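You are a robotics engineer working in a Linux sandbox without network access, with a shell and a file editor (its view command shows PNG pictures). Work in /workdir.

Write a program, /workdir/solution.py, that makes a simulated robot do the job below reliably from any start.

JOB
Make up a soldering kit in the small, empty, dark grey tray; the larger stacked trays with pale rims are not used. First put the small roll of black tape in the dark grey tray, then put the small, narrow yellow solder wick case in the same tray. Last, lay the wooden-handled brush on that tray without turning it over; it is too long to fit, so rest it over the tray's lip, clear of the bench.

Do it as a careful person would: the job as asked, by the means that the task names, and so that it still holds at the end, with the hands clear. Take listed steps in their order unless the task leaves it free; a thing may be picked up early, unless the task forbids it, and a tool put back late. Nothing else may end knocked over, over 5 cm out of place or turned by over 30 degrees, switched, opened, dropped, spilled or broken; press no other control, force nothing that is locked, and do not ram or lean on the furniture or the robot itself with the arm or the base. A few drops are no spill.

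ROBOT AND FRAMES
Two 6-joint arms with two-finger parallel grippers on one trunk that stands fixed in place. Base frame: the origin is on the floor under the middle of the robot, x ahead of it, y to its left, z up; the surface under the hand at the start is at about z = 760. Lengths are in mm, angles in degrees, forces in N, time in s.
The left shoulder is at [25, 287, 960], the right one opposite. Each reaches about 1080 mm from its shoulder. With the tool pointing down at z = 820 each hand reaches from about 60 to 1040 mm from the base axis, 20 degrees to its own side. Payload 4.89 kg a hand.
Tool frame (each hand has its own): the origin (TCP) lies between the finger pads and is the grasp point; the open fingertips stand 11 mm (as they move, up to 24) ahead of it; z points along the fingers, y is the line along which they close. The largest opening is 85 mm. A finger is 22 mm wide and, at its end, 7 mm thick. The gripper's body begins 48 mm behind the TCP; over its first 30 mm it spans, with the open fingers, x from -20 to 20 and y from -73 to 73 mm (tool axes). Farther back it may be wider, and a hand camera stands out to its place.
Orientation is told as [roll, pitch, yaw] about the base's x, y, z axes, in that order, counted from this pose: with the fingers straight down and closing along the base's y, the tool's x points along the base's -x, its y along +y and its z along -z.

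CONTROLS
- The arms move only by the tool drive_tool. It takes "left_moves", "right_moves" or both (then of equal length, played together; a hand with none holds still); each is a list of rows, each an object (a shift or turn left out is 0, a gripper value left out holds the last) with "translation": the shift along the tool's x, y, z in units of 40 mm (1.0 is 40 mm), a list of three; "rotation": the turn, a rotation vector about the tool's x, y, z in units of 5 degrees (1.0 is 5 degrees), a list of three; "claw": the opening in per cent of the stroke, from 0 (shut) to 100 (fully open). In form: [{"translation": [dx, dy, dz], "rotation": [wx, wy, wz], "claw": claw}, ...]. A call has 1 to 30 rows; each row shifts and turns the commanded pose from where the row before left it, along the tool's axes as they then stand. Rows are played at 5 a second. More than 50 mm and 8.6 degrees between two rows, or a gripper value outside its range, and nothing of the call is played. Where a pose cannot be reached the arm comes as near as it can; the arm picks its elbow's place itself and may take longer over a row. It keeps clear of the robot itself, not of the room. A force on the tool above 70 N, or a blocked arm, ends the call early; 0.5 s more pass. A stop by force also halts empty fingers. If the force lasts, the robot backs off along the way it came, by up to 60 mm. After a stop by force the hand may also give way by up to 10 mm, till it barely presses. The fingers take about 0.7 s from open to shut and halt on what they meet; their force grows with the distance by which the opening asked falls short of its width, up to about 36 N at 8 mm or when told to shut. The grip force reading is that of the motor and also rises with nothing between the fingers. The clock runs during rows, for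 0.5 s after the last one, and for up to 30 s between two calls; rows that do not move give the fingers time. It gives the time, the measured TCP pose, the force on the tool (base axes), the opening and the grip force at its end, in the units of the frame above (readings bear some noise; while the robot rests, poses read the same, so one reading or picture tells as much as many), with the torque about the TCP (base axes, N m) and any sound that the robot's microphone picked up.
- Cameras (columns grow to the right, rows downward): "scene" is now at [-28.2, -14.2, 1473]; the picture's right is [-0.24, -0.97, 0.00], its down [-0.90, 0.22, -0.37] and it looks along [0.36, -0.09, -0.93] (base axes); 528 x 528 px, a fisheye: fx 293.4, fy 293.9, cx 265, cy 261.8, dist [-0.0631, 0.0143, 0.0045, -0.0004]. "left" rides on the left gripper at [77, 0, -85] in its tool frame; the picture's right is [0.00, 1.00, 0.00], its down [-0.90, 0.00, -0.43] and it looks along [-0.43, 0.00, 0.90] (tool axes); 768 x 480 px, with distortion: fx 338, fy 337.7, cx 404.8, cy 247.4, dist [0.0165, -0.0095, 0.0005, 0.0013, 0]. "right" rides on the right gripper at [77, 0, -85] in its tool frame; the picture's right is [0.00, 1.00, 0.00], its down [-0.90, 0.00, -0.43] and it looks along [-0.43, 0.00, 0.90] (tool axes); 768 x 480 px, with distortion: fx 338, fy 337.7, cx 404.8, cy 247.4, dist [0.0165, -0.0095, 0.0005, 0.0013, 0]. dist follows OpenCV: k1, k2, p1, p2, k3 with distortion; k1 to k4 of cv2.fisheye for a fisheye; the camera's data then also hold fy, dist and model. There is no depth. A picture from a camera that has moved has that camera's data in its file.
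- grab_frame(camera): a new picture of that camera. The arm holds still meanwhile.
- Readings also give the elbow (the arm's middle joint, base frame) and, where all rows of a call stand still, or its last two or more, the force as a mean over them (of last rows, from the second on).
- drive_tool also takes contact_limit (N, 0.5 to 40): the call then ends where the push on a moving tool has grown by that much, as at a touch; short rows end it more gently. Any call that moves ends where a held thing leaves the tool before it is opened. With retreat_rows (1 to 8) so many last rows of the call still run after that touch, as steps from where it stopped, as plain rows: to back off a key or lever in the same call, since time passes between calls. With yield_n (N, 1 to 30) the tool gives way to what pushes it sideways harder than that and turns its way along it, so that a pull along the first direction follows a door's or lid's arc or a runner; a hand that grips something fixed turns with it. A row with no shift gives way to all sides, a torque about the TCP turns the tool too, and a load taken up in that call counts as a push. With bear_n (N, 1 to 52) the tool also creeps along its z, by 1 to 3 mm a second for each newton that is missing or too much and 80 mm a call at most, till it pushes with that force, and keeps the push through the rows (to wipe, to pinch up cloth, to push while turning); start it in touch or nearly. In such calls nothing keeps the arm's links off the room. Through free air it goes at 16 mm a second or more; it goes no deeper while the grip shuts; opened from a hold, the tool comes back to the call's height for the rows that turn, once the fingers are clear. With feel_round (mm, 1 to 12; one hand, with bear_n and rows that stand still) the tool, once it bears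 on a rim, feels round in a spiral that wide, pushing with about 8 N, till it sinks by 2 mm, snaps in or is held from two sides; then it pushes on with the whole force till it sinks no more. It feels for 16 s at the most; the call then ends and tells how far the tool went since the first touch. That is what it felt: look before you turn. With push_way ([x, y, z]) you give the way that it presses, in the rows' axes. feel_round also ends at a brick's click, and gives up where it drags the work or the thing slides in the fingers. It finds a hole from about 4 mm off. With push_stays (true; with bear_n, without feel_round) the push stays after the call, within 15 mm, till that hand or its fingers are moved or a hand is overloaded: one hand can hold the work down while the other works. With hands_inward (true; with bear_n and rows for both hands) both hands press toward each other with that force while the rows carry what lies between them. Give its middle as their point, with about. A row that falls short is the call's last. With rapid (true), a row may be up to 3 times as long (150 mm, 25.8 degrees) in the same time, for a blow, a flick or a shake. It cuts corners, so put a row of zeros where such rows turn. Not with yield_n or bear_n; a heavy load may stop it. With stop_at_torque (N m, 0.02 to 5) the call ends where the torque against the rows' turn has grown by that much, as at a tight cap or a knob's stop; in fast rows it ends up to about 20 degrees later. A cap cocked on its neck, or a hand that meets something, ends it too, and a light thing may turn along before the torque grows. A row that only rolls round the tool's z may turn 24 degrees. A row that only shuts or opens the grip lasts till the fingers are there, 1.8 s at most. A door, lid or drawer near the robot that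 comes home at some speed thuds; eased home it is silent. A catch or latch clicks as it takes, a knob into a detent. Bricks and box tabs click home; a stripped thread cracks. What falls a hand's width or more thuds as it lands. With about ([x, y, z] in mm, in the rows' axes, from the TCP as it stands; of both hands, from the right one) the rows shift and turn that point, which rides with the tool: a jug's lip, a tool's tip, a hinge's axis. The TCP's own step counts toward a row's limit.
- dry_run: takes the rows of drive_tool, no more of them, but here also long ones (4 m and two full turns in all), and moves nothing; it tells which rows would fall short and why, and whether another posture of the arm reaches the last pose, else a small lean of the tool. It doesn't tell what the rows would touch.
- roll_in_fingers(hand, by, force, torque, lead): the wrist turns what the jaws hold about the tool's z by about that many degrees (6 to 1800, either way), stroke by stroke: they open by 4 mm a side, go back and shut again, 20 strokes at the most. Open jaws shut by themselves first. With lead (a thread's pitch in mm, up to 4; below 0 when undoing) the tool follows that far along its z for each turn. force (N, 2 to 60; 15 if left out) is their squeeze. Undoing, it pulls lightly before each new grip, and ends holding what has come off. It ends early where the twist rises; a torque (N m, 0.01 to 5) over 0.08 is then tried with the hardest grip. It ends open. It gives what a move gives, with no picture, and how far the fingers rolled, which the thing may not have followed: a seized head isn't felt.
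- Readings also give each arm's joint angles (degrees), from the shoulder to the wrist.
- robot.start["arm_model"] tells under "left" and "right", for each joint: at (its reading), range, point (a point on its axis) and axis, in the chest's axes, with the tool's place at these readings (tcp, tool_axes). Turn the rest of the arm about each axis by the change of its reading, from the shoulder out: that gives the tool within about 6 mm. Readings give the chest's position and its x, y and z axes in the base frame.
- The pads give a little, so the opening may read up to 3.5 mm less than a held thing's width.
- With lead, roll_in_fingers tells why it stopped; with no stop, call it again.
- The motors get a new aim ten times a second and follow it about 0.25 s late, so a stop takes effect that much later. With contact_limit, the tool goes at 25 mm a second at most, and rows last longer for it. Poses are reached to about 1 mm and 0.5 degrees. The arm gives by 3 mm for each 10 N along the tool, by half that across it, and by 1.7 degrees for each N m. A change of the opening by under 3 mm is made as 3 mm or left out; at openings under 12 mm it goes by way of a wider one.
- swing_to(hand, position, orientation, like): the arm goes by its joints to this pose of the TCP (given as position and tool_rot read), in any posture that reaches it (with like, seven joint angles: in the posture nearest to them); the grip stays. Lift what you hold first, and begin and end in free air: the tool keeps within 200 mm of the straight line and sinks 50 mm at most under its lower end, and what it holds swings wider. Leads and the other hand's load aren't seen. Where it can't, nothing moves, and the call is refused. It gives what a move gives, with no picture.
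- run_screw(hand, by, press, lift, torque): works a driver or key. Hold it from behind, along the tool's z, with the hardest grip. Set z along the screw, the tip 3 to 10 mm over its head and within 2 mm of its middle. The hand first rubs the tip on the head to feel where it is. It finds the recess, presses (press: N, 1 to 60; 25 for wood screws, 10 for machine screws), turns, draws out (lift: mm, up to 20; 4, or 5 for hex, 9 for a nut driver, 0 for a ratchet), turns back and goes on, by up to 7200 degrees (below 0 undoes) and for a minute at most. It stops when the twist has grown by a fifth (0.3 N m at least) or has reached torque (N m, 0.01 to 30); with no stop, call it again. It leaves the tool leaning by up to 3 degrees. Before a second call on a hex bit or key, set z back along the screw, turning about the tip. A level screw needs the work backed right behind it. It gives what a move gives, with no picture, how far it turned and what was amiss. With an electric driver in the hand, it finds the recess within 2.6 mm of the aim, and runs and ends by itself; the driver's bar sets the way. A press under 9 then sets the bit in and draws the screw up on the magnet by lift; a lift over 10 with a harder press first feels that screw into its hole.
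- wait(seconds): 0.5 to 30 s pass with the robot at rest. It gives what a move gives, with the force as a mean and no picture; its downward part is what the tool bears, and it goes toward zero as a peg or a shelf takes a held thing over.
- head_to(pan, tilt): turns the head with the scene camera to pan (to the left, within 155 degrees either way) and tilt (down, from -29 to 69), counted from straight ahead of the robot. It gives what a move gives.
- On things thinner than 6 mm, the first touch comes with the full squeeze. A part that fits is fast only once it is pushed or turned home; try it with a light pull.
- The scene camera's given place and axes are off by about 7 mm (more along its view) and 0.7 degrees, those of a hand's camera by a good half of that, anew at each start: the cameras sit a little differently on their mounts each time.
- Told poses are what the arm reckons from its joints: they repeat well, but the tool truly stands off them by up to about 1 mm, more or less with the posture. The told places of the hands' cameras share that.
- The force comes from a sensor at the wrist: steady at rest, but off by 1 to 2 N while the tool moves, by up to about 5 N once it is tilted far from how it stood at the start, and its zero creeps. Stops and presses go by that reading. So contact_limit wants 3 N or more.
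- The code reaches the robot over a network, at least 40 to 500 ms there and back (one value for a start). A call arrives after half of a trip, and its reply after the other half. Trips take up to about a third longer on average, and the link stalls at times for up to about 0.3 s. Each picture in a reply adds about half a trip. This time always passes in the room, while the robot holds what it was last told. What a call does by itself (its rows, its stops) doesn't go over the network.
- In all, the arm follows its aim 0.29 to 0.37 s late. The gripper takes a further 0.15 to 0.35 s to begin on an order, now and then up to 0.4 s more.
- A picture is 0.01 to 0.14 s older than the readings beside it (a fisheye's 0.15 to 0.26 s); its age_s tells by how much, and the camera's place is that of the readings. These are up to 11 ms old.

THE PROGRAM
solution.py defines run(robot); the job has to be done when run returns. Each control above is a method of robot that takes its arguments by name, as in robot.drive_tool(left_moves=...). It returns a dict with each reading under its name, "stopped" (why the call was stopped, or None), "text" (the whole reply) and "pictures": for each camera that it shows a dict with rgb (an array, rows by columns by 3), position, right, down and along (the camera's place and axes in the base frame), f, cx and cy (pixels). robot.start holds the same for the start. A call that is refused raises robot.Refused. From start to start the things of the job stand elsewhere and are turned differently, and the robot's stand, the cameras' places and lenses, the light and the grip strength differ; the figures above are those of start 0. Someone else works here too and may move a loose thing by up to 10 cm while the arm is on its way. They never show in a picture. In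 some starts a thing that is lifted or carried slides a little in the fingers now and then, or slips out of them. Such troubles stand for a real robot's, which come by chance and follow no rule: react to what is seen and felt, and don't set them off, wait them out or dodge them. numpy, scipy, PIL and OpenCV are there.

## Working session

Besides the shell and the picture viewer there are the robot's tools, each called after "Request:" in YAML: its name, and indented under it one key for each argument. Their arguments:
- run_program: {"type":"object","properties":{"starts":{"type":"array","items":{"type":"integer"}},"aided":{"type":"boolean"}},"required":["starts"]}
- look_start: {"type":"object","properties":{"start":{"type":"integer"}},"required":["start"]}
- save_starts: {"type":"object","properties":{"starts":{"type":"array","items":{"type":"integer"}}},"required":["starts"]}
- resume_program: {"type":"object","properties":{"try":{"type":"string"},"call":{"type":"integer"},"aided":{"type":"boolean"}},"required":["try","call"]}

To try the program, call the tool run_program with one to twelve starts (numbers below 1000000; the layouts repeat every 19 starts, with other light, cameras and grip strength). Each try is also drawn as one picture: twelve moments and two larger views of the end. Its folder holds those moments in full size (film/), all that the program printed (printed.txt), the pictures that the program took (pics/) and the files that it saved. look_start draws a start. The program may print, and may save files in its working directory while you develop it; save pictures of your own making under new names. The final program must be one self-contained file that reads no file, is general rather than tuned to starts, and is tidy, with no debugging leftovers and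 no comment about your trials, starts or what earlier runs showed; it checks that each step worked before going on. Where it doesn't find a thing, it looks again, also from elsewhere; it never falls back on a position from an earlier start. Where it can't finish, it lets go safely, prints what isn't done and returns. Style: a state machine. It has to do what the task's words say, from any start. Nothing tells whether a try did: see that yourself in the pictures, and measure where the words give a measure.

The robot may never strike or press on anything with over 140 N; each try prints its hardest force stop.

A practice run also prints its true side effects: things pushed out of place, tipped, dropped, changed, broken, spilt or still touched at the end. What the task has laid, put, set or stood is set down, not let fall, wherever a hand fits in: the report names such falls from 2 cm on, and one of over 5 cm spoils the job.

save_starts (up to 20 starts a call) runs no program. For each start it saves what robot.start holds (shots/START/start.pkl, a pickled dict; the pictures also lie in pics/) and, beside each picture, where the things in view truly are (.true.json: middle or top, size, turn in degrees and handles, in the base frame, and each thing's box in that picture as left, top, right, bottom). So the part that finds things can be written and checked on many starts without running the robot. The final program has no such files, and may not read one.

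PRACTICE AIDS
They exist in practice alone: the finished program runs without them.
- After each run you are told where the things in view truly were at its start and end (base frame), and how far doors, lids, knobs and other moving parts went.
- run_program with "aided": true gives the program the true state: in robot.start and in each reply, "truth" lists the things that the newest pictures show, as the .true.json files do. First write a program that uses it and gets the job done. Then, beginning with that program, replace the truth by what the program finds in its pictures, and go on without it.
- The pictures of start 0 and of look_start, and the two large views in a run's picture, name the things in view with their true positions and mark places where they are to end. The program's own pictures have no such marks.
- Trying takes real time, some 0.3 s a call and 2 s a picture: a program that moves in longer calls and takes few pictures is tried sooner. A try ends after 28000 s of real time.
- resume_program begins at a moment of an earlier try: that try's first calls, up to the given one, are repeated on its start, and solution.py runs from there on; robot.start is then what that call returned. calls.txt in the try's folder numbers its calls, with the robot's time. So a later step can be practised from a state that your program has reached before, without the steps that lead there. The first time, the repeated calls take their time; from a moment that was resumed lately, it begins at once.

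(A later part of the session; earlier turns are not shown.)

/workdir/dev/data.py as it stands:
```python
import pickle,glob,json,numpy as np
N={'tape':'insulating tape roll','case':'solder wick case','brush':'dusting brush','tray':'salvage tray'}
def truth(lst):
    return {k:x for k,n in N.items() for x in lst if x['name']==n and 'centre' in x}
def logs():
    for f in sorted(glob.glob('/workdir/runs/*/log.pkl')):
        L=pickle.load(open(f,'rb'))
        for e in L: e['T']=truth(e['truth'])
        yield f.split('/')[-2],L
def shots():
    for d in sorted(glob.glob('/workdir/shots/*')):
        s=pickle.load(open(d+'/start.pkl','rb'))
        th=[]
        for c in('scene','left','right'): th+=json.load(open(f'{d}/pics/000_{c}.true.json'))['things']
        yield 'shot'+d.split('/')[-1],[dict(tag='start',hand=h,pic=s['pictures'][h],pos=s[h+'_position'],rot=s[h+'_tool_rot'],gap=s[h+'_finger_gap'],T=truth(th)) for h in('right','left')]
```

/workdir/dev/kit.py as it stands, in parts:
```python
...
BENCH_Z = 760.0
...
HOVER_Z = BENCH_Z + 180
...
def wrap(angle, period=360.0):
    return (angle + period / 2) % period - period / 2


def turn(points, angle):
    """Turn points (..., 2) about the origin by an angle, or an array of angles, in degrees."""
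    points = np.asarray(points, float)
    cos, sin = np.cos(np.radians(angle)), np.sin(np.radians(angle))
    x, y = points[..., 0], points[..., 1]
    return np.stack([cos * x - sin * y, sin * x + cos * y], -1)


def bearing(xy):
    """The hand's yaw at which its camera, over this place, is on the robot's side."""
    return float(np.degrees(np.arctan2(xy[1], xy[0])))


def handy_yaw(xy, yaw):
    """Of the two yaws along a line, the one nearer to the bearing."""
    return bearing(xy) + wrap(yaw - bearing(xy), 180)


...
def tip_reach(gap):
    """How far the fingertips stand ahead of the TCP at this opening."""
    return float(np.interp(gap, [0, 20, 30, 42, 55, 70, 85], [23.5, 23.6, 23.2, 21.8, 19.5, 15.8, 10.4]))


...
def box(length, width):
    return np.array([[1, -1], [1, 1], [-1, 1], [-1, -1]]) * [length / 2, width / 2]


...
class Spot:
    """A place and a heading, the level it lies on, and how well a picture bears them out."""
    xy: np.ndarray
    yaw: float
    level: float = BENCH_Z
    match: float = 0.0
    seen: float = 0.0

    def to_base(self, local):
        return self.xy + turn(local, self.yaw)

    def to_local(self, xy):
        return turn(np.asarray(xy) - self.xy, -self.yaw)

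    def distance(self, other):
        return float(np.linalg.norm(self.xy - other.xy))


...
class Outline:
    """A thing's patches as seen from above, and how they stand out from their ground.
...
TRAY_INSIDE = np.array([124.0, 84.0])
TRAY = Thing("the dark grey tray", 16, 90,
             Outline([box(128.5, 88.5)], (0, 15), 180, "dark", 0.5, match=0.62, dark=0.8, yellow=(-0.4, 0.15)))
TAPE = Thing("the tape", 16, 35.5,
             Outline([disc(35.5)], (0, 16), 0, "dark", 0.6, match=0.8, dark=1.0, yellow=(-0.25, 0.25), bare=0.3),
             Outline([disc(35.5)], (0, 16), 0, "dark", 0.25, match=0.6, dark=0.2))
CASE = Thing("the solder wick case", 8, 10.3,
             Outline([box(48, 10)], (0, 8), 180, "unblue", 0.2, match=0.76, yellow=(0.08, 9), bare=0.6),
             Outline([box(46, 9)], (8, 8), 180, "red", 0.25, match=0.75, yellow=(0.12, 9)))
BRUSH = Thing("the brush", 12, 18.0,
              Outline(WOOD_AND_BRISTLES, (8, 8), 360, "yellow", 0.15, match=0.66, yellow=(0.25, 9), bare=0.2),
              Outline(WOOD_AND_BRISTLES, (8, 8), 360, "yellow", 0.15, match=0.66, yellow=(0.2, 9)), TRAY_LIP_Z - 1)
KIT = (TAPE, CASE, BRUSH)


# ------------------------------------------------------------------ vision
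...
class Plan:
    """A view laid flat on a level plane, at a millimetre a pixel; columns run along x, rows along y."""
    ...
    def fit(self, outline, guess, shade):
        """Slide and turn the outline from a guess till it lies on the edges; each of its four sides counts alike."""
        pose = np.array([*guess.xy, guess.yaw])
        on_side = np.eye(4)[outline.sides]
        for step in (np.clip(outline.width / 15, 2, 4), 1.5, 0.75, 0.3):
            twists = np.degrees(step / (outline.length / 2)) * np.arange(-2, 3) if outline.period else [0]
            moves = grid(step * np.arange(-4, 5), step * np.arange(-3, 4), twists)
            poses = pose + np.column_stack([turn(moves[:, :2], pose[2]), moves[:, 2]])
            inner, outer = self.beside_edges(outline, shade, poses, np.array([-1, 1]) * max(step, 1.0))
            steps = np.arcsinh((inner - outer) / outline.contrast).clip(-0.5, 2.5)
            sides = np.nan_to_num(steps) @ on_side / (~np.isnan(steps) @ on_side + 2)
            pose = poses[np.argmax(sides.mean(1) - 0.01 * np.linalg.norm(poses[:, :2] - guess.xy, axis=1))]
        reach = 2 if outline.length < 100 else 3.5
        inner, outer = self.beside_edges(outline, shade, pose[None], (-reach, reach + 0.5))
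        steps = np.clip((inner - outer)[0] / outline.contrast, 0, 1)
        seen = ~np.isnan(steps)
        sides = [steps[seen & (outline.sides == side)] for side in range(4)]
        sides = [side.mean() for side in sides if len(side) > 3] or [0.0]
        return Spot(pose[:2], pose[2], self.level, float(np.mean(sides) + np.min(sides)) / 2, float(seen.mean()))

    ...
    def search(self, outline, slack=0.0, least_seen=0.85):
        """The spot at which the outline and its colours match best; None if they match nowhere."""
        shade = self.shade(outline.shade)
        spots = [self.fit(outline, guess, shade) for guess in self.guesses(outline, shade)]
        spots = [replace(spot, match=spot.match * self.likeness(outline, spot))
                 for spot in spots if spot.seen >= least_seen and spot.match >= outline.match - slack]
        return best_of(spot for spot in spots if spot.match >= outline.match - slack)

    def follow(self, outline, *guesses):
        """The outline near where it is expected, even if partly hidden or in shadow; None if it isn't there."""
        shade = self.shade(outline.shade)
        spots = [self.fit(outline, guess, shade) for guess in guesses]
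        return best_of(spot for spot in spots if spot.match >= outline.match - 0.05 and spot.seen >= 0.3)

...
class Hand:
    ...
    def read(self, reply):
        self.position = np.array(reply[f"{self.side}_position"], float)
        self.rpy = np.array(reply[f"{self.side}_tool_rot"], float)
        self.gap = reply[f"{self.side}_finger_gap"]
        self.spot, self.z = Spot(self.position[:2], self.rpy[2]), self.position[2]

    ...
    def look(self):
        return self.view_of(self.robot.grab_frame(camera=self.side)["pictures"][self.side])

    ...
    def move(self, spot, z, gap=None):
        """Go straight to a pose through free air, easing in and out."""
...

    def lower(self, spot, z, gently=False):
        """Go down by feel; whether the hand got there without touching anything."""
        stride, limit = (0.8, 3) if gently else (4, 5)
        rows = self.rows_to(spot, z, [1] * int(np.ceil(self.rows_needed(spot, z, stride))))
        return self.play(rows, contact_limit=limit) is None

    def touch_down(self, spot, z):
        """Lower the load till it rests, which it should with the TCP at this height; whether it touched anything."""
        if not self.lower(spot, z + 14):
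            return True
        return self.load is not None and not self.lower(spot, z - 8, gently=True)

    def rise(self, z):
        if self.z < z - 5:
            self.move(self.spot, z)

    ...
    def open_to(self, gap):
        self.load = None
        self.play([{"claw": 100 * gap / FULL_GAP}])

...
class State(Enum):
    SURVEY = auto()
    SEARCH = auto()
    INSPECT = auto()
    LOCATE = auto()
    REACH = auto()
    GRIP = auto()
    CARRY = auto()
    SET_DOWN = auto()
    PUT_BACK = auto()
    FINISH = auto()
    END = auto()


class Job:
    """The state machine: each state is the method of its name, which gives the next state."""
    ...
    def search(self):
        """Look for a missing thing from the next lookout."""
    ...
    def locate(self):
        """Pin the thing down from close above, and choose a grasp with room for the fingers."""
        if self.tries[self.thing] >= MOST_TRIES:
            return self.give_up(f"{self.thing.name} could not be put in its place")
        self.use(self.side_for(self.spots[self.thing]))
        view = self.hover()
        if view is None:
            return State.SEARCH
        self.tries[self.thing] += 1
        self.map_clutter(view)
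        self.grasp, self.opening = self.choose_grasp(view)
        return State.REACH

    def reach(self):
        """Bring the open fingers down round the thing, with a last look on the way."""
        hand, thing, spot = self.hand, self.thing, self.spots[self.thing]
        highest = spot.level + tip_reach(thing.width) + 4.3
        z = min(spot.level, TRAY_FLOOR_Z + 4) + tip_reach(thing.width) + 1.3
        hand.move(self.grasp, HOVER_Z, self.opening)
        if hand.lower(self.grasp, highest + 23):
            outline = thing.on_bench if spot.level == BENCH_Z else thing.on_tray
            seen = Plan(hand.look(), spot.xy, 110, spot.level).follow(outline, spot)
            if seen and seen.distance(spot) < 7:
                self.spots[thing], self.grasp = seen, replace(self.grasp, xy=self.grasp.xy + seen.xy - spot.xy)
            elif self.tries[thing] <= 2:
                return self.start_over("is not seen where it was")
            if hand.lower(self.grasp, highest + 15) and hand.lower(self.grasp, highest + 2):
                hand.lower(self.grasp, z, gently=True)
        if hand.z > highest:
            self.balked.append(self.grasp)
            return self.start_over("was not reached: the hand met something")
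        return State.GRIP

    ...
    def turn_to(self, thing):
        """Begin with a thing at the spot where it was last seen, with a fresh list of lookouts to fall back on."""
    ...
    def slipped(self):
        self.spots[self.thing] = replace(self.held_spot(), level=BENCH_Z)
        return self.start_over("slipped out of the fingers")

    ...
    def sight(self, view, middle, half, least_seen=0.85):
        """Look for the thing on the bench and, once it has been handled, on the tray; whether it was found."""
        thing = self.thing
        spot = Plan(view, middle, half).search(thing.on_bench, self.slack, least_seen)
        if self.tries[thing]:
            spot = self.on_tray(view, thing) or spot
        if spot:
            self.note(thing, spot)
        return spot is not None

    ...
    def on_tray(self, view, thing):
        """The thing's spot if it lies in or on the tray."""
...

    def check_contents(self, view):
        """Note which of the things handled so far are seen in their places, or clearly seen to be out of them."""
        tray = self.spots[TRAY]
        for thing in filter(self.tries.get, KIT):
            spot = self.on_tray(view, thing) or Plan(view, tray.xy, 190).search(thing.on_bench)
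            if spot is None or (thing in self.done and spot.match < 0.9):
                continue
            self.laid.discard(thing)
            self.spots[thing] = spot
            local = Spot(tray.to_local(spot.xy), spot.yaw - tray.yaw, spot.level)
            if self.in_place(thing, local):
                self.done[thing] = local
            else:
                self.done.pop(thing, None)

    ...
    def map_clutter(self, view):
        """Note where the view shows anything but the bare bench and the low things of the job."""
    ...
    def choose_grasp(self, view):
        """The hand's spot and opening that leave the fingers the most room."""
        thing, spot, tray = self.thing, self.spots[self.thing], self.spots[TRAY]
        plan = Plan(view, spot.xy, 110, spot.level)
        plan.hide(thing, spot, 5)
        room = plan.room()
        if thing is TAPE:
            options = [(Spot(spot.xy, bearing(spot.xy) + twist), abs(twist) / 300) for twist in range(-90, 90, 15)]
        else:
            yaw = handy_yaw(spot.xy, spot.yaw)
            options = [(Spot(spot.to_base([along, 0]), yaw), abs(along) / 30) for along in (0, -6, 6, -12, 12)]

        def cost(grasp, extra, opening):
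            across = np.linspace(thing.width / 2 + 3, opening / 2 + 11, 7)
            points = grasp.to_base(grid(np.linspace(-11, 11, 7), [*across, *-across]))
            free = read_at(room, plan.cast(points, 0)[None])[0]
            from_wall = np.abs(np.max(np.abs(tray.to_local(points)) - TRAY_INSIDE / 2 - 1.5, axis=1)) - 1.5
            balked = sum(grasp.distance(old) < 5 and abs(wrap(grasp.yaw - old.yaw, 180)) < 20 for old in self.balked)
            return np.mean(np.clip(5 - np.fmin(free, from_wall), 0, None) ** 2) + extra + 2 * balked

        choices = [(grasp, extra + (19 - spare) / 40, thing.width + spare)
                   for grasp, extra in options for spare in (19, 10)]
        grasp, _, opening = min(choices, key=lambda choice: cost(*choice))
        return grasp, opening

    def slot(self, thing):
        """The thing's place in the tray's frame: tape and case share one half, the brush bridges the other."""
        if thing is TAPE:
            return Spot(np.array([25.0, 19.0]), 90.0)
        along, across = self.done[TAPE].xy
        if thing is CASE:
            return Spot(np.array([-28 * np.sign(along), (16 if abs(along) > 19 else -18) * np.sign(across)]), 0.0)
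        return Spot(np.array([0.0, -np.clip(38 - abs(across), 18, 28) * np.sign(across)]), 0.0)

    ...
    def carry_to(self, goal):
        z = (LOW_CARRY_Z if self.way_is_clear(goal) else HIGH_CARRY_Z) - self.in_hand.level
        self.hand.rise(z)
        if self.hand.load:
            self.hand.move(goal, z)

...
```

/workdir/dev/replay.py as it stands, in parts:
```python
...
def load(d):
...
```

```bash
cd /workdir/dev && cp kit.py kit_v2.py && python - <<'E'
s=open('kit.py').read()
def rep(a,b,n=1):
    global s
    assert s.count(a)==n,(a,s.count(a))
    s=s.replace(a,b)
rep('''    """A place and a heading, the level it lies on, and how well a picture bears them out."""
    xy: np.ndarray
    yaw: float
    level: float = BENCH_Z
''','''    """A place and a heading, the level it lies on, and how well an outline in a picture bears them out."""
    xy: np.ndarray
    yaw: float
    level: float = BENCH_Z
    outline: "Outline" = None
''')
rep('''        return Spot(pose[:2], pose[2], self.level, float(np.mean(sides) + np.min(sides)) / 2, float(seen.mean()))''',
'''        return Spot(pose[:2], pose[2], self.level, outline, (np.mean(sides) + np.min(sides)) / 2, seen.mean())''')
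rep('''KIT = (TAPE, CASE, BRUSH)
''','''KIT = (TAPE, CASE, BRUSH)
TAPE_ON_EDGE = Outline([box(33, 16)], (8, 27), 180, "dark", 0.4, match=0.88, dark=0.5, yellow=(-0.25, 0.25))
''')
rep('''    LOCATE = auto()
''','''    LOCATE = auto()
    TIP_OVER = auto()
''')
rep('''        self.tries[self.thing] += 1
        self.map_clutter(view)
        self.grasp, self.opening = self.choose_grasp(view)
        return State.REACH
''','''        self.tries[self.thing] += 1
        if self.spots[self.thing].outline is TAPE_ON_EDGE:
            return State.TIP_OVER
        self.map_clutter(view)
        self.grasp, self.opening = self.choose_grasp(view)
        return State.REACH

    def tip_over(self):
        """The tape stands on its edge: ease it over with the shut fingers, away from the tray's wall."""
        hand, spot = self.hand, self.spots[TAPE]
        way = max((1, -1), key=lambda way: self.room_to_wall(spot, spot.to_base([0, 40 * way])))
        yaw, z = handy_yaw(spot.xy, spot.yaw + 90), BENCH_Z + 29 + tip_reach(0)
        before, after = (Spot(spot.to_base([0, way * across]), yaw) for across in (-27, -2))
        hand.move(before, HOVER_Z, 0)
        if hand.feel_to(before, z):
            hand.feel_to(after, z, gently=True)
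        hand.rise(HOVER_Z)
        return self.turn_to(TRAY)
''')
rep('''            outline = thing.on_bench if spot.level == BENCH_Z else thing.on_tray
            seen = Plan(hand.look(), spot.xy, 110, spot.level).follow(outline, spot)
''','''            seen = Plan(hand.look(), spot.xy, 110, spot.level).follow(spot.outline, spot)
''')
rep('''    def lower(self, spot, z, gently=False):
        """Go down by feel; whether the hand got there without touching anything."""''','''    def feel_to(self, spot, z, gently=False):
        """Go straight to a pose by feel; whether the hand got there without meeting anything."""''')
s=s.replace('.lower(self.grasp','.feel_to(self.grasp').replace('self.lower(spot','self.feel_to(spot')
rep('''            spot = self.on_tray(view, thing) or spot
''','''            spot = self.astray(view, thing) or self.on_tray(view, thing) or spot
''')
rep('''    def check_contents(self, view):''','''    def astray(self, view, thing):
        """The thing's spot if it has come to rest badly by the tray's lip."""
        return Plan(view, self.spots[TRAY].xy, 130).search(TAPE_ON_EDGE) if thing is TAPE else None

    def check_contents(self, view):''')
rep('''            spot = self.on_tray(view, thing) or Plan(view, tray.xy, 190).search(thing.on_bench)
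''','''            spot = self.astray(view, thing) or self.on_tray(view, thing) or Plan(view, tray.xy, 190).search(thing.on_bench)
''')
rep('''        thing, spot, tray = self.thing, self.spots[self.thing], self.spots[TRAY]
        plan = Plan(view, spot.xy, 110, spot.level)''','''        thing, spot = self.thing, self.spots[self.thing]
        plan = Plan(view, spot.xy, 110, spot.level)''')
rep('''            options = [(Spot(spot.xy, bearing(spot.xy) + twist), abs(twist) / 300) for twist in range(-90, 90, 15)]
''','''            yaws = [(bearing(spot.xy) + twist, abs(twist) / 300) for twist in range(-90, 90, 15)]
            options = [(Spot(spot.xy + turn([along, 0], yaw), yaw), extra + abs(along) / 4)
                       for yaw, extra in yaws for along in (0, -4, 4)]
''')
rep('''            from_wall = np.abs(np.max(np.abs(tray.to_local(points)) - TRAY_INSIDE / 2 - 1.5, axis=1)) - 1.5
''','''            from_wall = self.room_to_wall(spot, points)
''')
rep('''    def slot(self, thing):''','''    def room_to_wall(self, spot, points):
        """The points' distance from the tray's wall; below zero if they are on its other side than the spot."""
        def outside(xy):
            return np.max(np.abs(self.spots[TRAY].to_local(xy)) - TRAY_INSIDE / 2 - 1.5, axis=-1)

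        return np.sign(outside(spot.xy)) * outside(points) - 1.5

    def slot(self, thing):''')
open('kit.py','w').write(s)
E
cat > drop.py <<'E'


# ---- development only: let things fall near the tray's lip, to practise the recovery
_plain_carry = Job.carry
_DROPS = {TAPE: 1, CASE: 2, BRUSH: 2}
def _dropping_carry(self):
    done = self.__dict__.setdefault('_dropped', Counter())
    if done[self.thing] >= _DROPS[self.thing]:
        return _plain_carry(self)
    done[self.thing] += 1
    rng = self.__dict__.setdefault('_rng', np.random.default_rng(int(abs(self.robot.start['left_position'][0]) * 10)))
    tray = self.spots[TRAY]
    towards = np.sign(tray.to_local(tray.xy + [100, 0])[1])
    if self.thing is BRUSH:
        local = np.array([rng.uniform(-50, 50), towards * rng.uniform(0, 45)])
    else:
        local = np.array([rng.uniform(-40, 40), towards * (44 + rng.uniform(-13, 8) * (1 if self.thing is TAPE else .6))])
    xy = tray.to_base(local)
    yaw = handy_yaw(xy, tray.yaw + rng.uniform(-60, 60))
    self.carry_to(Spot(xy, yaw))
    print('DROP', self.thing.name, local.round(), round(wrap(yaw - tray.yaw, 180)))
    self.hand.open_to(self.thing.width + 19)
    return self.slipped()
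Job.carry = _dropping_carry
E
cat kit.py tail.py drop.py > ../solution.py; python -c "import kit"
```

```text
(no output)
```

Request:
run_program:
  starts: [50,53,55]
  aided: true

```text
start 50: the program ran to its end; ended at 294 s after 134 calls; force stops 0; side effects: none; picture: runs/007_start50/film.png
truly, at the start (base frame, mm): insulating tape roll middle [507.0, -356.0, 768.0], turned -140.0 degrees; salvage tray top [585.0, -127.0, 764.0], turned 168.0 degrees; solder wick case middle [495.0, -268.0, 764.0], turned 88.0 degrees; dusting brush middle [506.0, 164.0, 766.0], turned 38.0 degrees; salvage tray middle [585.0, -127.0, 768.0], turned 168.0 degrees; flux carton middle [726.0, 185.0, 782.0], turned 82.0 degrees; rosin lid middle [713.0, -122.0, 803.0], turned 90.0 degrees; rosin pot middle [713.0, -122.0, 779.0], turned 90.0 degrees; gel pen middle [857.0, 201.0, 815.0], turned 84.0 degrees; coin buzzer middle [728.0, -137.0, 762.0], turned 90.0 degrees; ballpoint pen middle [869.0, 207.0, 827.0], turned 89.0 degrees; glue carton middle [735.0, 293.0, 781.0], turned 85.0 degrees; pen cup middle [851.0, 214.0, 790.0], turned 90.0 degrees; mini computer middle [560.0, -632.0, 779.0], turned 90.0 degrees; marker cap middle [995.0, 5.0, 879.0], turned 90.0 degrees; red test lead middle [884.0, 316.0, 821.0]
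truly, at the end (base frame, mm): insulating tape roll middle [558.0, -140.0, 772.0], turned 39.0 degrees; salvage tray top [585.0, -127.0, 764.0], turned 168.0 degrees; solder wick case middle [590.0, -66.0, 764.0], turned 142.0 degrees; dusting brush middle [506.0, 164.0, 766.0], turned 38.0 degrees; salvage tray middle [585.0, -127.0, 768.0], turned 168.0 degrees; video cord middle [450.0, -717.0, 850.0]; monitor middle [535.0, -840.0, 974.0], turned 90.0 degrees; mini computer middle [560.0, -632.0, 779.0], turned 90.0 degrees
truly, parts that move: multimeter dial turns from 0 (shut) to 180 (open) degrees: 0 at the start, 0 to 0 on the way, 0 at the end
DROP the tape [ 20. -32.] -8
the tape slipped out of the fingers; looking again
DROP the solder wick case [ 11. -44.] -15
the solder wick case slipped out of the fingers; looking again
the solder wick case was not reached: the hand met something; looking again
the tape: in place
the solder wick case: NOT DONE
the brush: NOT DONE
stopped early: the solder wick case was not found

start 53: the program ran to its end; ended at 458 s after 211 calls; force stops 0; side effects: none; picture: runs/007_start53/film.png
truly, at the start (base frame, mm): insulating tape roll middle [446.0, -308.0, 768.0], turned -69.0 degrees; salvage tray top [525.0, -10.0, 764.0], turned 160.0 degrees; solder wick case middle [517.0, -183.0, 764.0], turned -55.0 degrees; dusting brush middle [554.0, 416.0, 766.0], turned -174.0 degrees; salvage tray middle [525.0, -10.0, 768.0], turned 160.0 degrees; flux carton middle [726.0, 235.0, 782.0], turned 82.0 degrees; foam-lined tray middle [780.0, -448.0, 766.0], turned 97.0 degrees; foam-lined tray middle [803.0, -446.0, 778.0], turned 94.0 degrees; mini computer middle [560.0, -582.0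, 779.0], turned 90.0 degrees; glue carton middle [735.0, 343.0, 781.0], turned 85.0 degrees; rosin lid middle [713.0, -72.0, 803.0], turned 90.0 degrees; rosin pot middle [713.0, -72.0, 779.0], turned 90.0 degrees; coin buzzer middle [728.0, -87.0, 762.0], turned 90.0 degrees; gel pen middle [857.0, 251.0, 815.0], turned 84.0 degrees; ballpoint pen middle [869.0, 257.0, 827.0], turned 89.0 degrees; pen cup middle [851.0, 264.0, 790.0], turned 90.0 degrees
truly, at the end (base frame, mm): insulating tape roll middle [494.0, -20.0, 772.0], turned -135.0 degrees; salvage tray top [525.0, -9.0, 764.0], turned 160.0 degrees; solder wick case middle [500.0, 26.0, 768.0], turned -24.0 degrees; dusting brush middle [489.0, 7.0, 782.0], turned 164.0 degrees; salvage tray middle [525.0, -9.0, 768.0], turned 160.0 degrees; video cord middle [450.0, -667.0, 850.0]; monitor middle [535.0, -790.0, 974.0], turned 90.0 degrees; mini computer middle [560.0, -582.0, 779.0], turned 90.0 degrees
truly, parts that move: multimeter dial turns from 0 (shut) to 180 (open) degrees: 0 at the start, 0 to 0 on the way, 0 at the end
DROP the tape [-27. -50.] -58
the tape slipped out of the fingers; looking again
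DROP the solder wick case [ 18. -40.] -43
the solder wick case slipped out of the fingers; looking again
DROP the solder wick case [ 38. -48.] -48
the solder wick case slipped out of the fingers; looking again
the solder wick case was not reached: the hand met something; looking again
DROP the brush [  5. -39.] 46
the brush slipped out of the fingers; looking again
the brush is not seen where it was; looking again
the brush was not reached: the hand met something; looking again
the brush was not reached: the hand met something; looking again
the brush was not reached: the hand met something; looking again
DROP the brush [ 34. -10.] 23
the brush slipped out of the fingers; looking again
the tape: in place
the solder wick case: in place
the brush: NOT DONE
stopped early: the brush was not found

start 55: the program ran to its end; ended at 641 s after 284 calls; force stops 0; side effects: none; picture: runs/007_start55/film.png
truly, at the start (base frame, mm): insulating tape roll middle [520.0, -221.0, 768.0], turned -85.0 degrees; salvage tray top [518.0, -81.0, 764.0], turned 173.0 degrees; solder wick case middle [366.0, -258.0, 764.0], turned -110.0 degrees; dusting brush middle [438.0, 165.0, 766.0], turned 28.0 degrees; salvage tray middle [518.0, -81.0, 768.0], turned 173.0 degrees; flux carton middle [626.0, 135.0, 782.0], turned 82.0 degrees; rosin lid middle [613.0, -172.0, 803.0], turned 90.0 degrees; glue carton middle [635.0, 243.0, 781.0], turned 85.0 degrees; rosin pot middle [613.0, -172.0, 779.0], turned 90.0 degrees; gel pen middle [757.0, 151.0, 815.0], turned 84.0 degrees; ballpoint pen middle [769.0, 157.0, 827.0], turned 89.0 degrees; coin buzzer middle [628.0, -187.0, 762.0], turned 90.0 degrees; pen cup middle [751.0, 164.0, 790.0], turned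 90.0 degrees; foam-lined tray middle [703.0, -546.0, 778.0], turned 94.0 degrees; multimeter dial middle [665.0, 426.0, 926.0], turned to 0.0 degrees (shut 0.0, open 180.0); foam-lined tray middle [680.0, -548.0, 766.0], turned 97.0 degrees
truly, at the end (base frame, mm): insulating tape roll middle [492.0, -103.0, 772.0], turned -103.0 degrees; salvage tray top [518.0, -82.0, 764.0], turned 173.0 degrees; solder wick case middle [544.0, -101.0, 768.0], turned -7.0 degrees; dusting brush middle [509.0, -74.0, 781.0], turned -32.0 degrees; salvage tray middle [518.0, -82.0, 768.0], turned 173.0 degrees; video cord middle [350.0, -767.0, 850.0]; mini computer middle [460.0, -682.0, 779.0], turned 90.0 degrees; multimeter dial middle [665.0, 426.0, 926.0], turned to 0.0 degrees (shut 0.0, open 180.0); multimeter middle [661.0, 426.0, 908.0], turned 89.0 degrees; monitor middle [435.0, -890.0, 974.0], turned 90.0 degrees
truly, parts that move: multimeter dial turns from 0 (shut) to 180 (open) degrees: 0 at the start, 0 to 0 on the way, 0 at the end; parts box lid turns from 0 (shut) to 175 (open) degrees: -0 at the start, -0 to -0 on the way, -0 at the end
DROP the tape [ 21. -49.] -26
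the tape slipped out of the fingers; looking again
the tape is not seen where it was; looking again
DROP the solder wick case [-27. -45.] 55
the solder wick case slipped out of the fingers; looking again
DROP the solder wick case [ 31. -40.] -52
the solder wick case slipped out of the fingers; looking again
DROP the brush [ 7. -8.] -25
the brush slipped out of the fingers; looking again
the brush was not reached: the hand met something; looking again
the brush was not reached: the hand met something; looking again
the brush was not reached: the hand met something; looking again
the brush was not reached: the hand met something; looking again
the brush was not reached: the hand met something; looking again
the brush was not reached: the hand met something; looking again
the brush was not reached: the hand met something; looking again
the tape: in place
the solder wick case: in place
the brush: NOT DONE
stopped early: the brush could not be put in its place
```

```bash
cd /workdir/dev && cat > tr.py <<'E'
import sys,pickle,re,numpy as np
from data import truth
from kit import turn,wrap
d=sys.argv[1]; lo=int(sys.argv[2]) if len(sys.argv)>2 else 0; hi=int(sys.argv[3]) if len(sys.argv)>3 else 999
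start,log=pickle.load(open(f'/workdir/runs/{d}/replies.pkl','rb'))
prev=0; known={}
for line in open(f'/workdir/runs/{d}/trace.txt'):
    n=int(line.split()[0]); extra=[]
    for name,kw,rep,state in log[prev:n]:
        if name=='grab_frame':
            T=truth(rep.get('truth',[]))
            for k,t in T.items():
                key=(tuple(t['centre']),t['yaw'],t['tilt'])
                if known.get(k)!=key:
                    known[k]=key; tr=T.get('tray')
                    loc=turn(np.subtract(t['centre'][:2],tr['centre'][:2]),-tr['yaw']).round().astype(int).tolist() if tr else ''
                    extra.append(f"{k} {[int(c) for c in t['centre']]} y{t['yaw']:.0f} t{t['tilt']} L{loc}")
        elif rep['stopped']:
            h='left' if 'left_moves' in kw else 'right'
            extra.append(f"STOP z{rep[h+'_position'][2]:.0f} F{np.round(rep[h+'_wrist_force']).astype(int).tolist()}")
    prev=n
    if lo<=n<=hi and 'search -> SEARCH' not in line:
        l=re.sub(r" cal (True|False) cpu .*\n","",line); l=re.sub(r"\.\d\b","",l); l=re.sub(r"\s+"," ",l).replace("'spot', ","").replace(' None','')
        print(l,'||',' ; '.join(extra))
E
python tr.py 007_start50 20 100; echo; python tr.py 007_start53 20 200; echo;  python tr.py 007_start55 20 220
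```

```text
21 carry -> LOCATE tape r [568 -90 940] -19 gap 54 ([568, -90], -20, 760, 0, 0) || 
23 locate -> TIP_OVER tape r [568 -90 939] -8 gap 84 ([566, -107], 155, 760, 1, np.float64(1)) || tape [567, -108, 781] y155 t90 L[22, -15]
29 tip_over -> INSPECT dark r [ 566 -106 940] 65 gap 0 ([583, -125], 168, 760, 1, np.float64(1)) || 
31 inspect -> LOCATE tape r [ 583. -125 940] -12 gap 85 ([556, -125], 0, 764, 1, np.float64(1)) || tape [559, -126, 772] y83 t180 L[26, 4]
33 locate -> REACH tape r [ 557 -125 939] -12 gap 85 ([556, -125], 0, 764, 1, np.float64(1)) || 
40 reach -> GRIP tape r [ 558 -124 787] -57 gap 45 ([558, -124], 0, 764, 1, np.float64(1)) || 
42 grip -> CARRY tape r [ 557 -124 818] -57 gap 34 ([558, -124], 0, 764, 1, np.float64(1)) ('held', -0) || 
44 carry -> SET_DOWN tape r [ 555 -139 820] -101 gap 34 ([558, -124], 0, 764, 1, np.float64(1)) ('held', -0) || tape [556, -141, 804] y40 t180 L[25, 20]
51 set_down -> INSPECT dark r [ 556 -138 939] -102 gap 42 ([585, -124], 170, 760, 1, np.float64(0.62)) || STOP z788 F[0, -1, 1] ; tape [558, -140, 772] y39 t180 L[24, 18]
53 inspect -> LOCATE solde r [ 586 -125 940] -11 gap 85 ([493, -268], 89, 760, 1, np.float64(1)) || 
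55 locate -> REACH solde r [ 492 -267 940. ] -91 gap 85 ([495, -266], 87, 760, 1, np.float64(1)) || 
62 reach -> GRIP solde r [ 496. -265 785. ] -93 gap 29 ([495, -265], 88, 760, 1, np.float64(1)) || 
64 grip -> CARRY solde r [ 495 -265 820. ] -93 gap 10 ([495, -265], 88, 760, 1, np.float64(1)) ('held', -0) || 
67 carry -> LOCATE solde r [581 -80. 939] -26 gap 29 ([580, -80], 154, 760, 0, 0) || 
69 locate -> REACH solde r [580 -80 940] -26 gap 85 ([588, -65], 143, 760, 0.84, np.float64(1)) || case [590, -66, 764] y142 t0 L[8, -61]
76 reach -> LOCATE solde r [578 -57 939] -37 gap 20 ([588, -64], 141, 760, 0.94, np.float64(1)) || STOP z794 F[1, -1, 2]
78 locate -> SEARCH solde r [589 -64 939] -38 gap 85 ([588, -64], 141, 760, 0.94, np.float64(1)) || 
82 search -> LOCATE solde r [ 500. -20 1100. ] 0 gap 85 ([587, -66], 142, 760, 0.89, np.float64(1)) || 
84 locate -> SEARCH solde r [587 -66 939] -38 gap 85 ([587, -66], 142, 760, 0.89, np.float64(1)) || 

21 carry -> LOCATE tape r [566 26 939] -78 gap 54 ([566, 26], -78, 760, 0, 0) || 
25 locate -> REACH tape r [578 70 940] 7 gap 85 ([578, 70], 0, 760, 0.95, np.float64(1)) || tape [580, 71, 768] y163 t180 L[-24, -95]
32 reach -> GRIP tape r [579 71 783] 7 gap 54 ([579, 71], 0, 760, 1, np.float64(1)) || 
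34 grip -> CARRY tape r [579 72. 819] 7 gap 35 ([579, 71], 0, 760, 1, np.float64(1)) ('held', -0) || 
36 carry -> SET_DOWN tape r [493 -19 819] 69 gap 35 ([579, 71], 0, 760, 1, np.float64(1)) ('held', 0) || tape [493, -19, 804] y-135 t179 L[27, 19]
43 set_down -> INSPECT dark r [494 -19 939] 69 gap 43 ([525, -9], 160, 760, 1, np.float64(0)) || STOP z788 F[-1, 0, 1] ; tape [494, -19, 772] y-135 t180 L[26, 19]
45 inspect -> LOCATE solde r [525 -9 939] -1 gap 84 ([517, -189], 125, 760, 1, np.float64(1)) || 
47 locate -> REACH solde r [ 518 -189 940] -54 gap 84 ([515, -182], 125, 760, 1, np.float64(1)) || 
54 reach -> GRIP solde r [ 516 -182 785] -55 gap 29 ([516, -182], 124, 760, 1, np.float64(1)) || 
56 grip -> CARRY solde r [ 516 -182 821. ] -55 gap 10 ([516, -182], 124, 760, 1, np.float64(1)) ('held', -0) || 
59 carry -> LOCATE solde r [520 33 940] -63 gap 29 ([519, 33], 117, 760, 0, 0) || 
61 locate -> REACH solde r [519 33 939] -63 gap 85 ([500, 13], 134, 764, 1, np.float64(1)) || case [502, 14, 769] y-45 t90 L[30, -15]
68 reach -> GRIP solde r [493 21 789] -45 gap 19 ([501, 13], 135, 764, 0.82, np.float64(1)) || 
70 grip -> CARRY solde r [492 21 821] -45 gap 7 ([501, 13], 135, 764, 0.82, np.float64(1)) ('held', 11) || 
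73 carry -> LOCATE solde r [504 47 939] -67 gap 30 ([508, 37], 112, 760, 0, 0) || 
75 locate -> REACH solde r [509 37. 940] -67 gap 85 ([498, 24], 154, 764, 1, np.float64(1)) || tape [494, -18, 772] y-135 t180 L[26, 19] ; case [499, 24, 768] y-26 t180 L[36, -22] ; tray [525, -9, 768] y160 t0 L[0, 0]
82 reach -> INSPECT dark r [508 18 940] -26 gap 20 ([523, -10], 160, 760, 1, np.float64(1)) || STOP z798 F[0, 0, 0]
84 inspect -> LOCATE brush r [523 -10 940] -1 gap 85 ([554, 412], 186, 760, 0.99, np.float64(1)) || 
87 locate -> REACH brush l [554. 412 939] 5 gap 85 ([554, 414], 186, 760, 0.99, np.float64(1)) || 
94 reach -> GRIP brush l [556 416 785] 6 gap 36 ([556, 415], 186, 760, 1, np.float64(1)) || 
96 grip -> CARRY brush l [556 416 821] 6 gap 18 ([556, 415], 186, 760, 1, np.float64(1)) ('held', -0) || 
99 carry -> LOCATE brush l [533 28 939] 26 gap 36 ([533, 28], 206, 760, 0, 0) || 
103 locate -> REACH brush l [537 58 940] -2 gap 85 ([536, 55], 180, 760, 0.72, np.float64(1)) || brush [536, 57, 776] y-180 t16 L[12, -66]
108 reach -> LOCATE brush l [547 55 940] 0 gap 28 ([536, 55], 180, 760, 0.72, np.float64(1)) || 
110 locate -> REACH brush l [536 55 940] -0 gap 85 ([536, 55], 180, 760, 0.73, np.float64(1)) || 
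117 reach -> LOCATE brush l [547 55 939] -0 gap 28 ([536, 55], 180, 760, 0.73, np.float64(1)) || STOP z794 F[0, 1, 1]
119 locate -> REACH brush l [536 54 939] -0 gap 84 ([536, 56], 179, 760, 0.72, np.float64(1)) || brush [536, 57, 775] y180 t16 L[12, -66]
126 reach -> LOCATE brush l [547 56 940. ] -0 gap 28 ([536, 56], 179, 760, 0.72, np.float64(1)) || STOP z794 F[0, 0, 2]
128 locate -> REACH brush l [536 56 940. ] -0 gap 84 ([536, 56], 179, 760, 0.69, np.float64(1)) || tape [495, -19, 772] y-135 t180 L[26, 20] ; brush [536, 58, 775] y180 t16 L[14, -66] ; tray [526, -9, 768] y160 t0 L[0, 0]
135 reach -> LOCATE brush l [543. 55 939] -0 gap 28 ([536, 56], 179, 760, 0.69, np.float64(1)) || STOP z799 F[0, 1, 2]
137 locate -> REACH brush l [536. 56 940] -1 gap 85 ([540, 63], 179, 760, 0.94, np.float64(1)) || case [499, 23, 768] y-26 t180 L[35, -21] ; brush [537, 65, 771] y179 t45 L[14, -74] ; tray [525, -9, 768] y160 t0 L[0, 0]
144 reach -> GRIP brush l [552 62 784] -1 gap 28 ([541, 63], 179, 760, 0.74, np.float64(1)) || 
146 grip -> CARRY brush l [553. 63 820] -1 gap 20 ([541, 63], 179, 760, 0.74, np.float64(1)) ('held', -11) || 
149 carry -> LOCATE brush l [495 11 940] 3 gap 36 ([484, 10], 183, 760, 0, 0) || 
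151 locate -> SEARCH brush l [485. 10. 940.] 3 gap 85 ([484, 10], 183, 760, 0, 0) || tape [494, -20, 772] y-135 t180 L[25, 21] ; case [500, 26, 768] y-24 t180 L[35, -24] ; brush [489, 7, 782] y164 t90 L[39, -3]
166 search -> LOCATE brush r [ 450 -299 1099] -0 gap 85 ([489, 4], 158, 775, 0, np.float64(1)) || 
168 locate -> SEARCH brush r [488 3 938] -21 gap 85 ([489, 4], 158, 775, 0, np.float64(1)) || 
178 search -> LOCATE brush r [ 501 -20. 1100. ] 0 gap 85 ([484, 5], 164, 775, 0.58, np.float64(1)) || 
180 locate -> SEARCH brush r [484 5 940] -15 gap 85 ([484, 5], 164, 775, 0.58, np.float64(1)) || 
186 search -> LOCATE brush r [ 379 -151 1019] 0 gap 85 ([491, 4], 158, 775, 0.68, np.float64(0.92)) || 
188 locate -> SEARCH brush r [492 5. 939] -21 gap 85 ([491, 4], 158, 775, 0.68, np.float64(0.92)) || 
191 search -> LOCATE brush l [ 520. 250 1019] 0 gap 85 ([485, 4], 167, 775, 0.63, np.float64(1)) || 
193 locate -> SEARCH brush l [485 3 939] -12 gap 85 ([485, 4], 167, 775, 0.63, np.float64(1)) || 
195 search -> LOCATE brush l [ 451 300 1100] 0 gap 85 ([486, 2], 168, 775, 0, np.float64(1)) || 
197 locate -> SEARCH brush l [485 1 941] -12 gap 85 ([486, 2], 168, 775, 0, np.float64(1)) || 
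200 search -> LOCATE brush r [ 450 -300. 1099] -0 gap 85 ([488, 4], 158, 775, 0.78, np.float64(1)) || 

21 carry -> LOCATE tape r [501 -29 940] -33 gap 54 ([501, -29], -34, 760, 0, 0) || 
23 locate -> REACH tape r [501 -29 940] -3 gap 85 ([498, -17], 0, 760, 0.89, np.float64(1)) || tape [499, -17, 776] y-120 t31 L[27, -61]
28 reach -> LOCATE tape r [498 -14 939] -91 gap 54 ([498, -17], 0, 760, 0.89, np.float64(1)) || 
30 locate -> REACH tape r [498 -17 940] -2 gap 85 ([498, -17], 0, 760, 0.82, np.float64(1)) || 
37 reach -> GRIP tape r [499 -13 783] 73 gap 45 ([498, -17], 0, 760, 0.82, np.float64(1)) || 
39 grip -> CARRY tape r [499 -13 819] 73 gap 35 ([498, -17], 0, 760, 0.82, np.float64(1)) ('held', -4) || 
41 carry -> SET_DOWN tape r [489 -92 819] 82 gap 35 ([498, -17], 0, 760, 0.82, np.float64(1)) ('held', 4) || tape [489, -96, 813] y-109 t32 L[27, 17] ; tray [518, -82, 768] y173 t0 L[0, 0]
45 set_down -> CARRY tape r [ 490 -101 787] 83 gap 35 ([498, -17], 0, 760, 0.82, np.float64(1)) ('held', -5) || STOP z787 F[0, 0, 0] ; tape [490, -105, 780] y-108 t32 L[25, 26]
48 carry -> SET_DOWN tape r [491 -92. 820. ] 83 gap 35 ([498, -17], 0, 760, 0.82, np.float64(1)) ('held', 3) || tape [491, -96, 813] y-108 t32 L[25, 17]
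52 set_down -> CARRY tape r [ 491 -101 787] 83 gap 35 ([498, -17], 0, 760, 0.82, np.float64(1)) ('held', -5) || STOP z787 F[0, 1, 0] ; tape [491, -105, 780] y-108 t32 L[24, 27] ; tray [518, -81, 768] y173 t0 L[0, 0]
55 carry -> SET_DOWN tape r [491 -91 820] 82 gap 35 ([498, -17], 0, 760, 0.82, np.float64(1)) ('held', 3) || tape [491, -95, 813] y-109 t32 L[25, 17]
59 set_down -> CARRY tape r [ 490 -100 787] 82 gap 35 ([498, -17], 0, 760, 0.82, np.float64(1)) ('held', -5) || STOP z787 F[0, 0, 0] ; tape [490, -105, 780] y-109 t32 L[25, 27]
62 carry -> SET_DOWN tape r [492 -92 820. ] 81 gap 35 ([498, -17], 0, 760, 0.82, np.float64(1)) ('held', 3) || tape [492, -96, 813] y-109 t32 L[24, 18]
66 set_down -> CARRY tape r [ 492 -101 787] 82 gap 35 ([498, -17], 0, 760, 0.82, np.float64(1)) ('held', -5) || STOP z787 F[0, 1, 1] ; tape [491, -105, 780] y-109 t32 L[24, 27]
69 carry -> CARRY tape r [492 -90 819] 82 gap 35 ([498, -17], 0, 760, 0.82, np.float64(1)) ('held', 4) || tape [492, -94, 813] y-108 t32 L[24, 16]
71 carry -> SET_DOWN tape r [ 491 -102 819] 83 gap 35 ([498, -17], 0, 760, 0.82, np.float64(1)) ('held', 4) || tape [491, -106, 812] y-108 t32 L[24, 28]
75 set_down -> CARRY tape r [ 491. -100 787] 83 gap 35 ([498, -17], 0, 760, 0.82, np.float64(1)) ('held', -5) || STOP z787 F[0, 0, 0] ; tape [490, -105, 780] y-108 t32 L[25, 27]
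78 carry -> PUT_BACK tape r [492 -91 819] 82 gap 35 ([498, -17], 0, 760, 0.82, np.float64(1)) ('held', 3) || tape [492, -95, 812] y-108 t32 L[24, 17]
84 put_back -> INSPECT dark r [500 -13 939] 73 gap 44 ([518, -81], 173, 760, 1, np.float64(0.52)) || STOP z783 F[0, 0, 0]
86 inspect -> LOCATE tape r [518 -81 939] -8 gap 85 ([497, -15], 0, 760, 0.91, np.float64(1)) || tape [499, -17, 776] y-118 t30 L[27, -61]
88 locate -> SEARCH tape r [497 -16 939] -2 gap 85 ([497, -15], 0, 760, 0.91, np.float64(1)) || 
90 search -> LOCATE tape r [ 500. -20 1100] 0 gap 85 ([496, -17], 0, 760, 0, np.float64(1)) || 
92 locate -> SEARCH tape r [497 -18 939] -1 gap 85 ([496, -17], 0, 760, 0, np.float64(1)) || 
94 search -> LOCATE tape r [ 599. -80 1020] -0 gap 85 ([495, -16], 0, 760, 0.92, np.float64(1)) || 
96 locate -> REACH tape r [495 -17. 939] -1 gap 85 ([498, -16], 0, 760, 0.84, np.float64(1)) || 
103 reach -> GRIP tape r [499 -12 783] 73 gap 45 ([498, -16], 0, 760, 0.84, np.float64(1)) || 
105 grip -> CARRY tape r [499 -12 819] 73 gap 35 ([498, -16], 0, 760, 0.84, np.float64(1)) ('held', -4) || 
107 carry -> SET_DOWN tape r [489 -94. 819] 83 gap 35 ([498, -16], 0, 760, 0.84, np.float64(1)) ('held', 4) || tape [489, -98, 812] y-105 t30 L[27, 20]
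111 set_down -> CARRY tape r [ 490 -102 787] 83 gap 35 ([498, -16], 0, 760, 0.84, np.float64(1)) ('held', -5) || STOP z787 F[0, 0, 0] ; tape [490, -106, 780] y-106 t30 L[25, 28]
114 carry -> SET_DOWN tape r [492 -91 820. ] 83 gap 35 ([498, -16], 0, 760, 0.84, np.float64(1)) ('held', 2) || tape [492, -95, 813] y-106 t30 L[24, 17]
118 set_down -> CARRY tape r [ 490 -100. 787] 83 gap 35 ([498, -16], 0, 760, 0.84, np.float64(1)) ('held', -6) || STOP z787 F[0, 0, 0] ; tape [490, -104, 780] y-106 t30 L[25, 26]
121 carry -> SET_DOWN tape r [492 -91 820] 82 gap 35 ([498, -16], 0, 760, 0.84, np.float64(1)) ('held', 2) || tape [492, -95, 813] y-106 t30 L[24, 17]
125 set_down -> CARRY tape r [491 -99 787] 82 gap 35 ([498, -16], 0, 760, 0.84, np.float64(1)) ('held', -6) || STOP z787 F[0, 0, 0] ; tape [491, -104, 780] y-106 t30 L[24, 26]
128 carry -> SET_DOWN tape r [492 -90 819] 83 gap 35 ([498, -16], 0, 760, 0.84, np.float64(1)) ('held', 2) || tape [492, -95, 812] y-105 t30 L[24, 17]
135 set_down -> INSPECT dark r [491 -98 940] 83 gap 43 ([518, -81], 173, 760, 1, np.float64(0.43)) || STOP z787 F[0, 0, 0] ; tape [491, -103, 780] y-105 t30 L[24, 25]
137 inspect -> LOCATE solde r [519 -81 940] -9 gap 85 ([358, -260], 70, 760, 1, np.float64(1)) || tape [492, -101, 778] y-105 t20 L[23, 22] ; tray [518, -82, 768] y173 t0 L[0, 0]
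139 locate -> REACH solde r [ 358 -260 939] -109 gap 85 ([365, -255], 70, 760, 1, np.float64(1)) || 
146 reach -> GRIP solde r [ 365 -256 785] -109 gap 29 ([365, -257], 70, 760, 0.96, np.float64(1)) || 
148 grip -> CARRY solde r [ 365 -257 821] -109 gap 10 ([365, -257], 70, 760, 0.96, np.float64(1)) ('held', 0) || 
151 carry -> LOCATE solde r [549 -40 939] 48 gap 29 ([549, -40], 228, 760, 0, 0) || 
153 locate -> SEARCH solde r [549 -40 939] 48 gap 85 ([549, -40], 228, 760, 0, 0) || case [548, -20, 764] y27 t0 L[-22, -65]
155 search -> LOCATE solde r [ 499 -20 1099] 0 gap 85 ([544, -21], 27, 760, 0.85, np.float64(1)) || 
157 locate -> REACH solde r [544 -21 940. ] 26 gap 85 ([546, -21], 27, 760, 0.77, np.float64(1)) || 
164 reach -> GRIP solde r [557 -15 784] 26 gap 20 ([547, -21], 27, 760, 1, np.float64(1)) || 
166 grip -> CARRY solde r [557 -15 820] 26 gap 10 ([547, -21], 27, 760, 1, np.float64(1)) ('held', -12) || 
169 carry -> LOCATE solde r [490 -38 940] -58 gap 29 ([484, -28], -58, 760, 0, 0) || 
171 locate -> REACH solde r [484 -28 940] -58 gap 84 ([506, -10], 149, 760, 1, np.float64(1)) || tape [492, -102, 772] y-103 t0 L[23, 23] ; case [509, -11, 764] y-31 t180 L[18, -69]
178 reach -> GRIP solde r [497. -4 784] -30 gap 20 ([507, -11], 149, 760, 1, np.float64(1)) || 
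180 grip -> CARRY solde r [497 -5 820] -30 gap 10 ([507, -11], 149, 760, 1, np.float64(1)) ('held', 12) || 
182 carry -> SET_DOWN solde r [530 -99 820] -6 gap 10 ([507, -11], 149, 760, 1, np.float64(1)) ('held', 12) || case [544, -100, 800] y-7 t180 L[-28, 15]
189 set_down -> INSPECT dark r [530. -99 940] -7 gap 18 ([518, -82], 172, 760, 1, np.float64(0.61)) || STOP z789 F[1, 0, 0] ; case [544, -101, 768] y-7 t180 L[-28, 16]
191 inspect -> LOCATE brush r [518 -81 940] -8 gap 85 ([436, 164], 28, 760, 1, np.float64(1)) || 
194 locate -> REACH brush l [435 164. 940] 27 gap 85 ([438, 163], 28, 760, 0.99, np.float64(1)) || 
201 reach -> GRIP brush l [438 164 785] 28 gap 37 ([438, 164], 28, 760, 1, np.float64(1)) || 
203 grip -> CARRY brush l [437 164 820] 28 gap 18 ([438, 164], 28, 760, 1, np.float64(1)) ('held', -0) || 
206 carry -> LOCATE brush l [509 -73 940] -31 gap 37 ([509, -73], -32, 760, 0, 0) || 
208 locate -> REACH brush l [509 -74 940] -31 gap 84 ([508, -74], 328, 775, 1, np.float64(1)) || brush [509, -74, 781] y-32 t1 L[10, -7]
215 reach -> INSPECT dark l [519 -80 939] -32 gap 28 ([516, -81], 173, 760, 1, np.float64(1)) || STOP z804 F[0, 0, 1]
217 inspect -> LOCATE brush l [515 -81 939] -8 gap 85 ([508, -74], 328, 775, 1, np.float64(1)) || 
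219 locate -> REACH brush l [508 -75 940. ] -32 gap 85 ([507, -74], 328, 775, 1, np.float64(1)) || 
```

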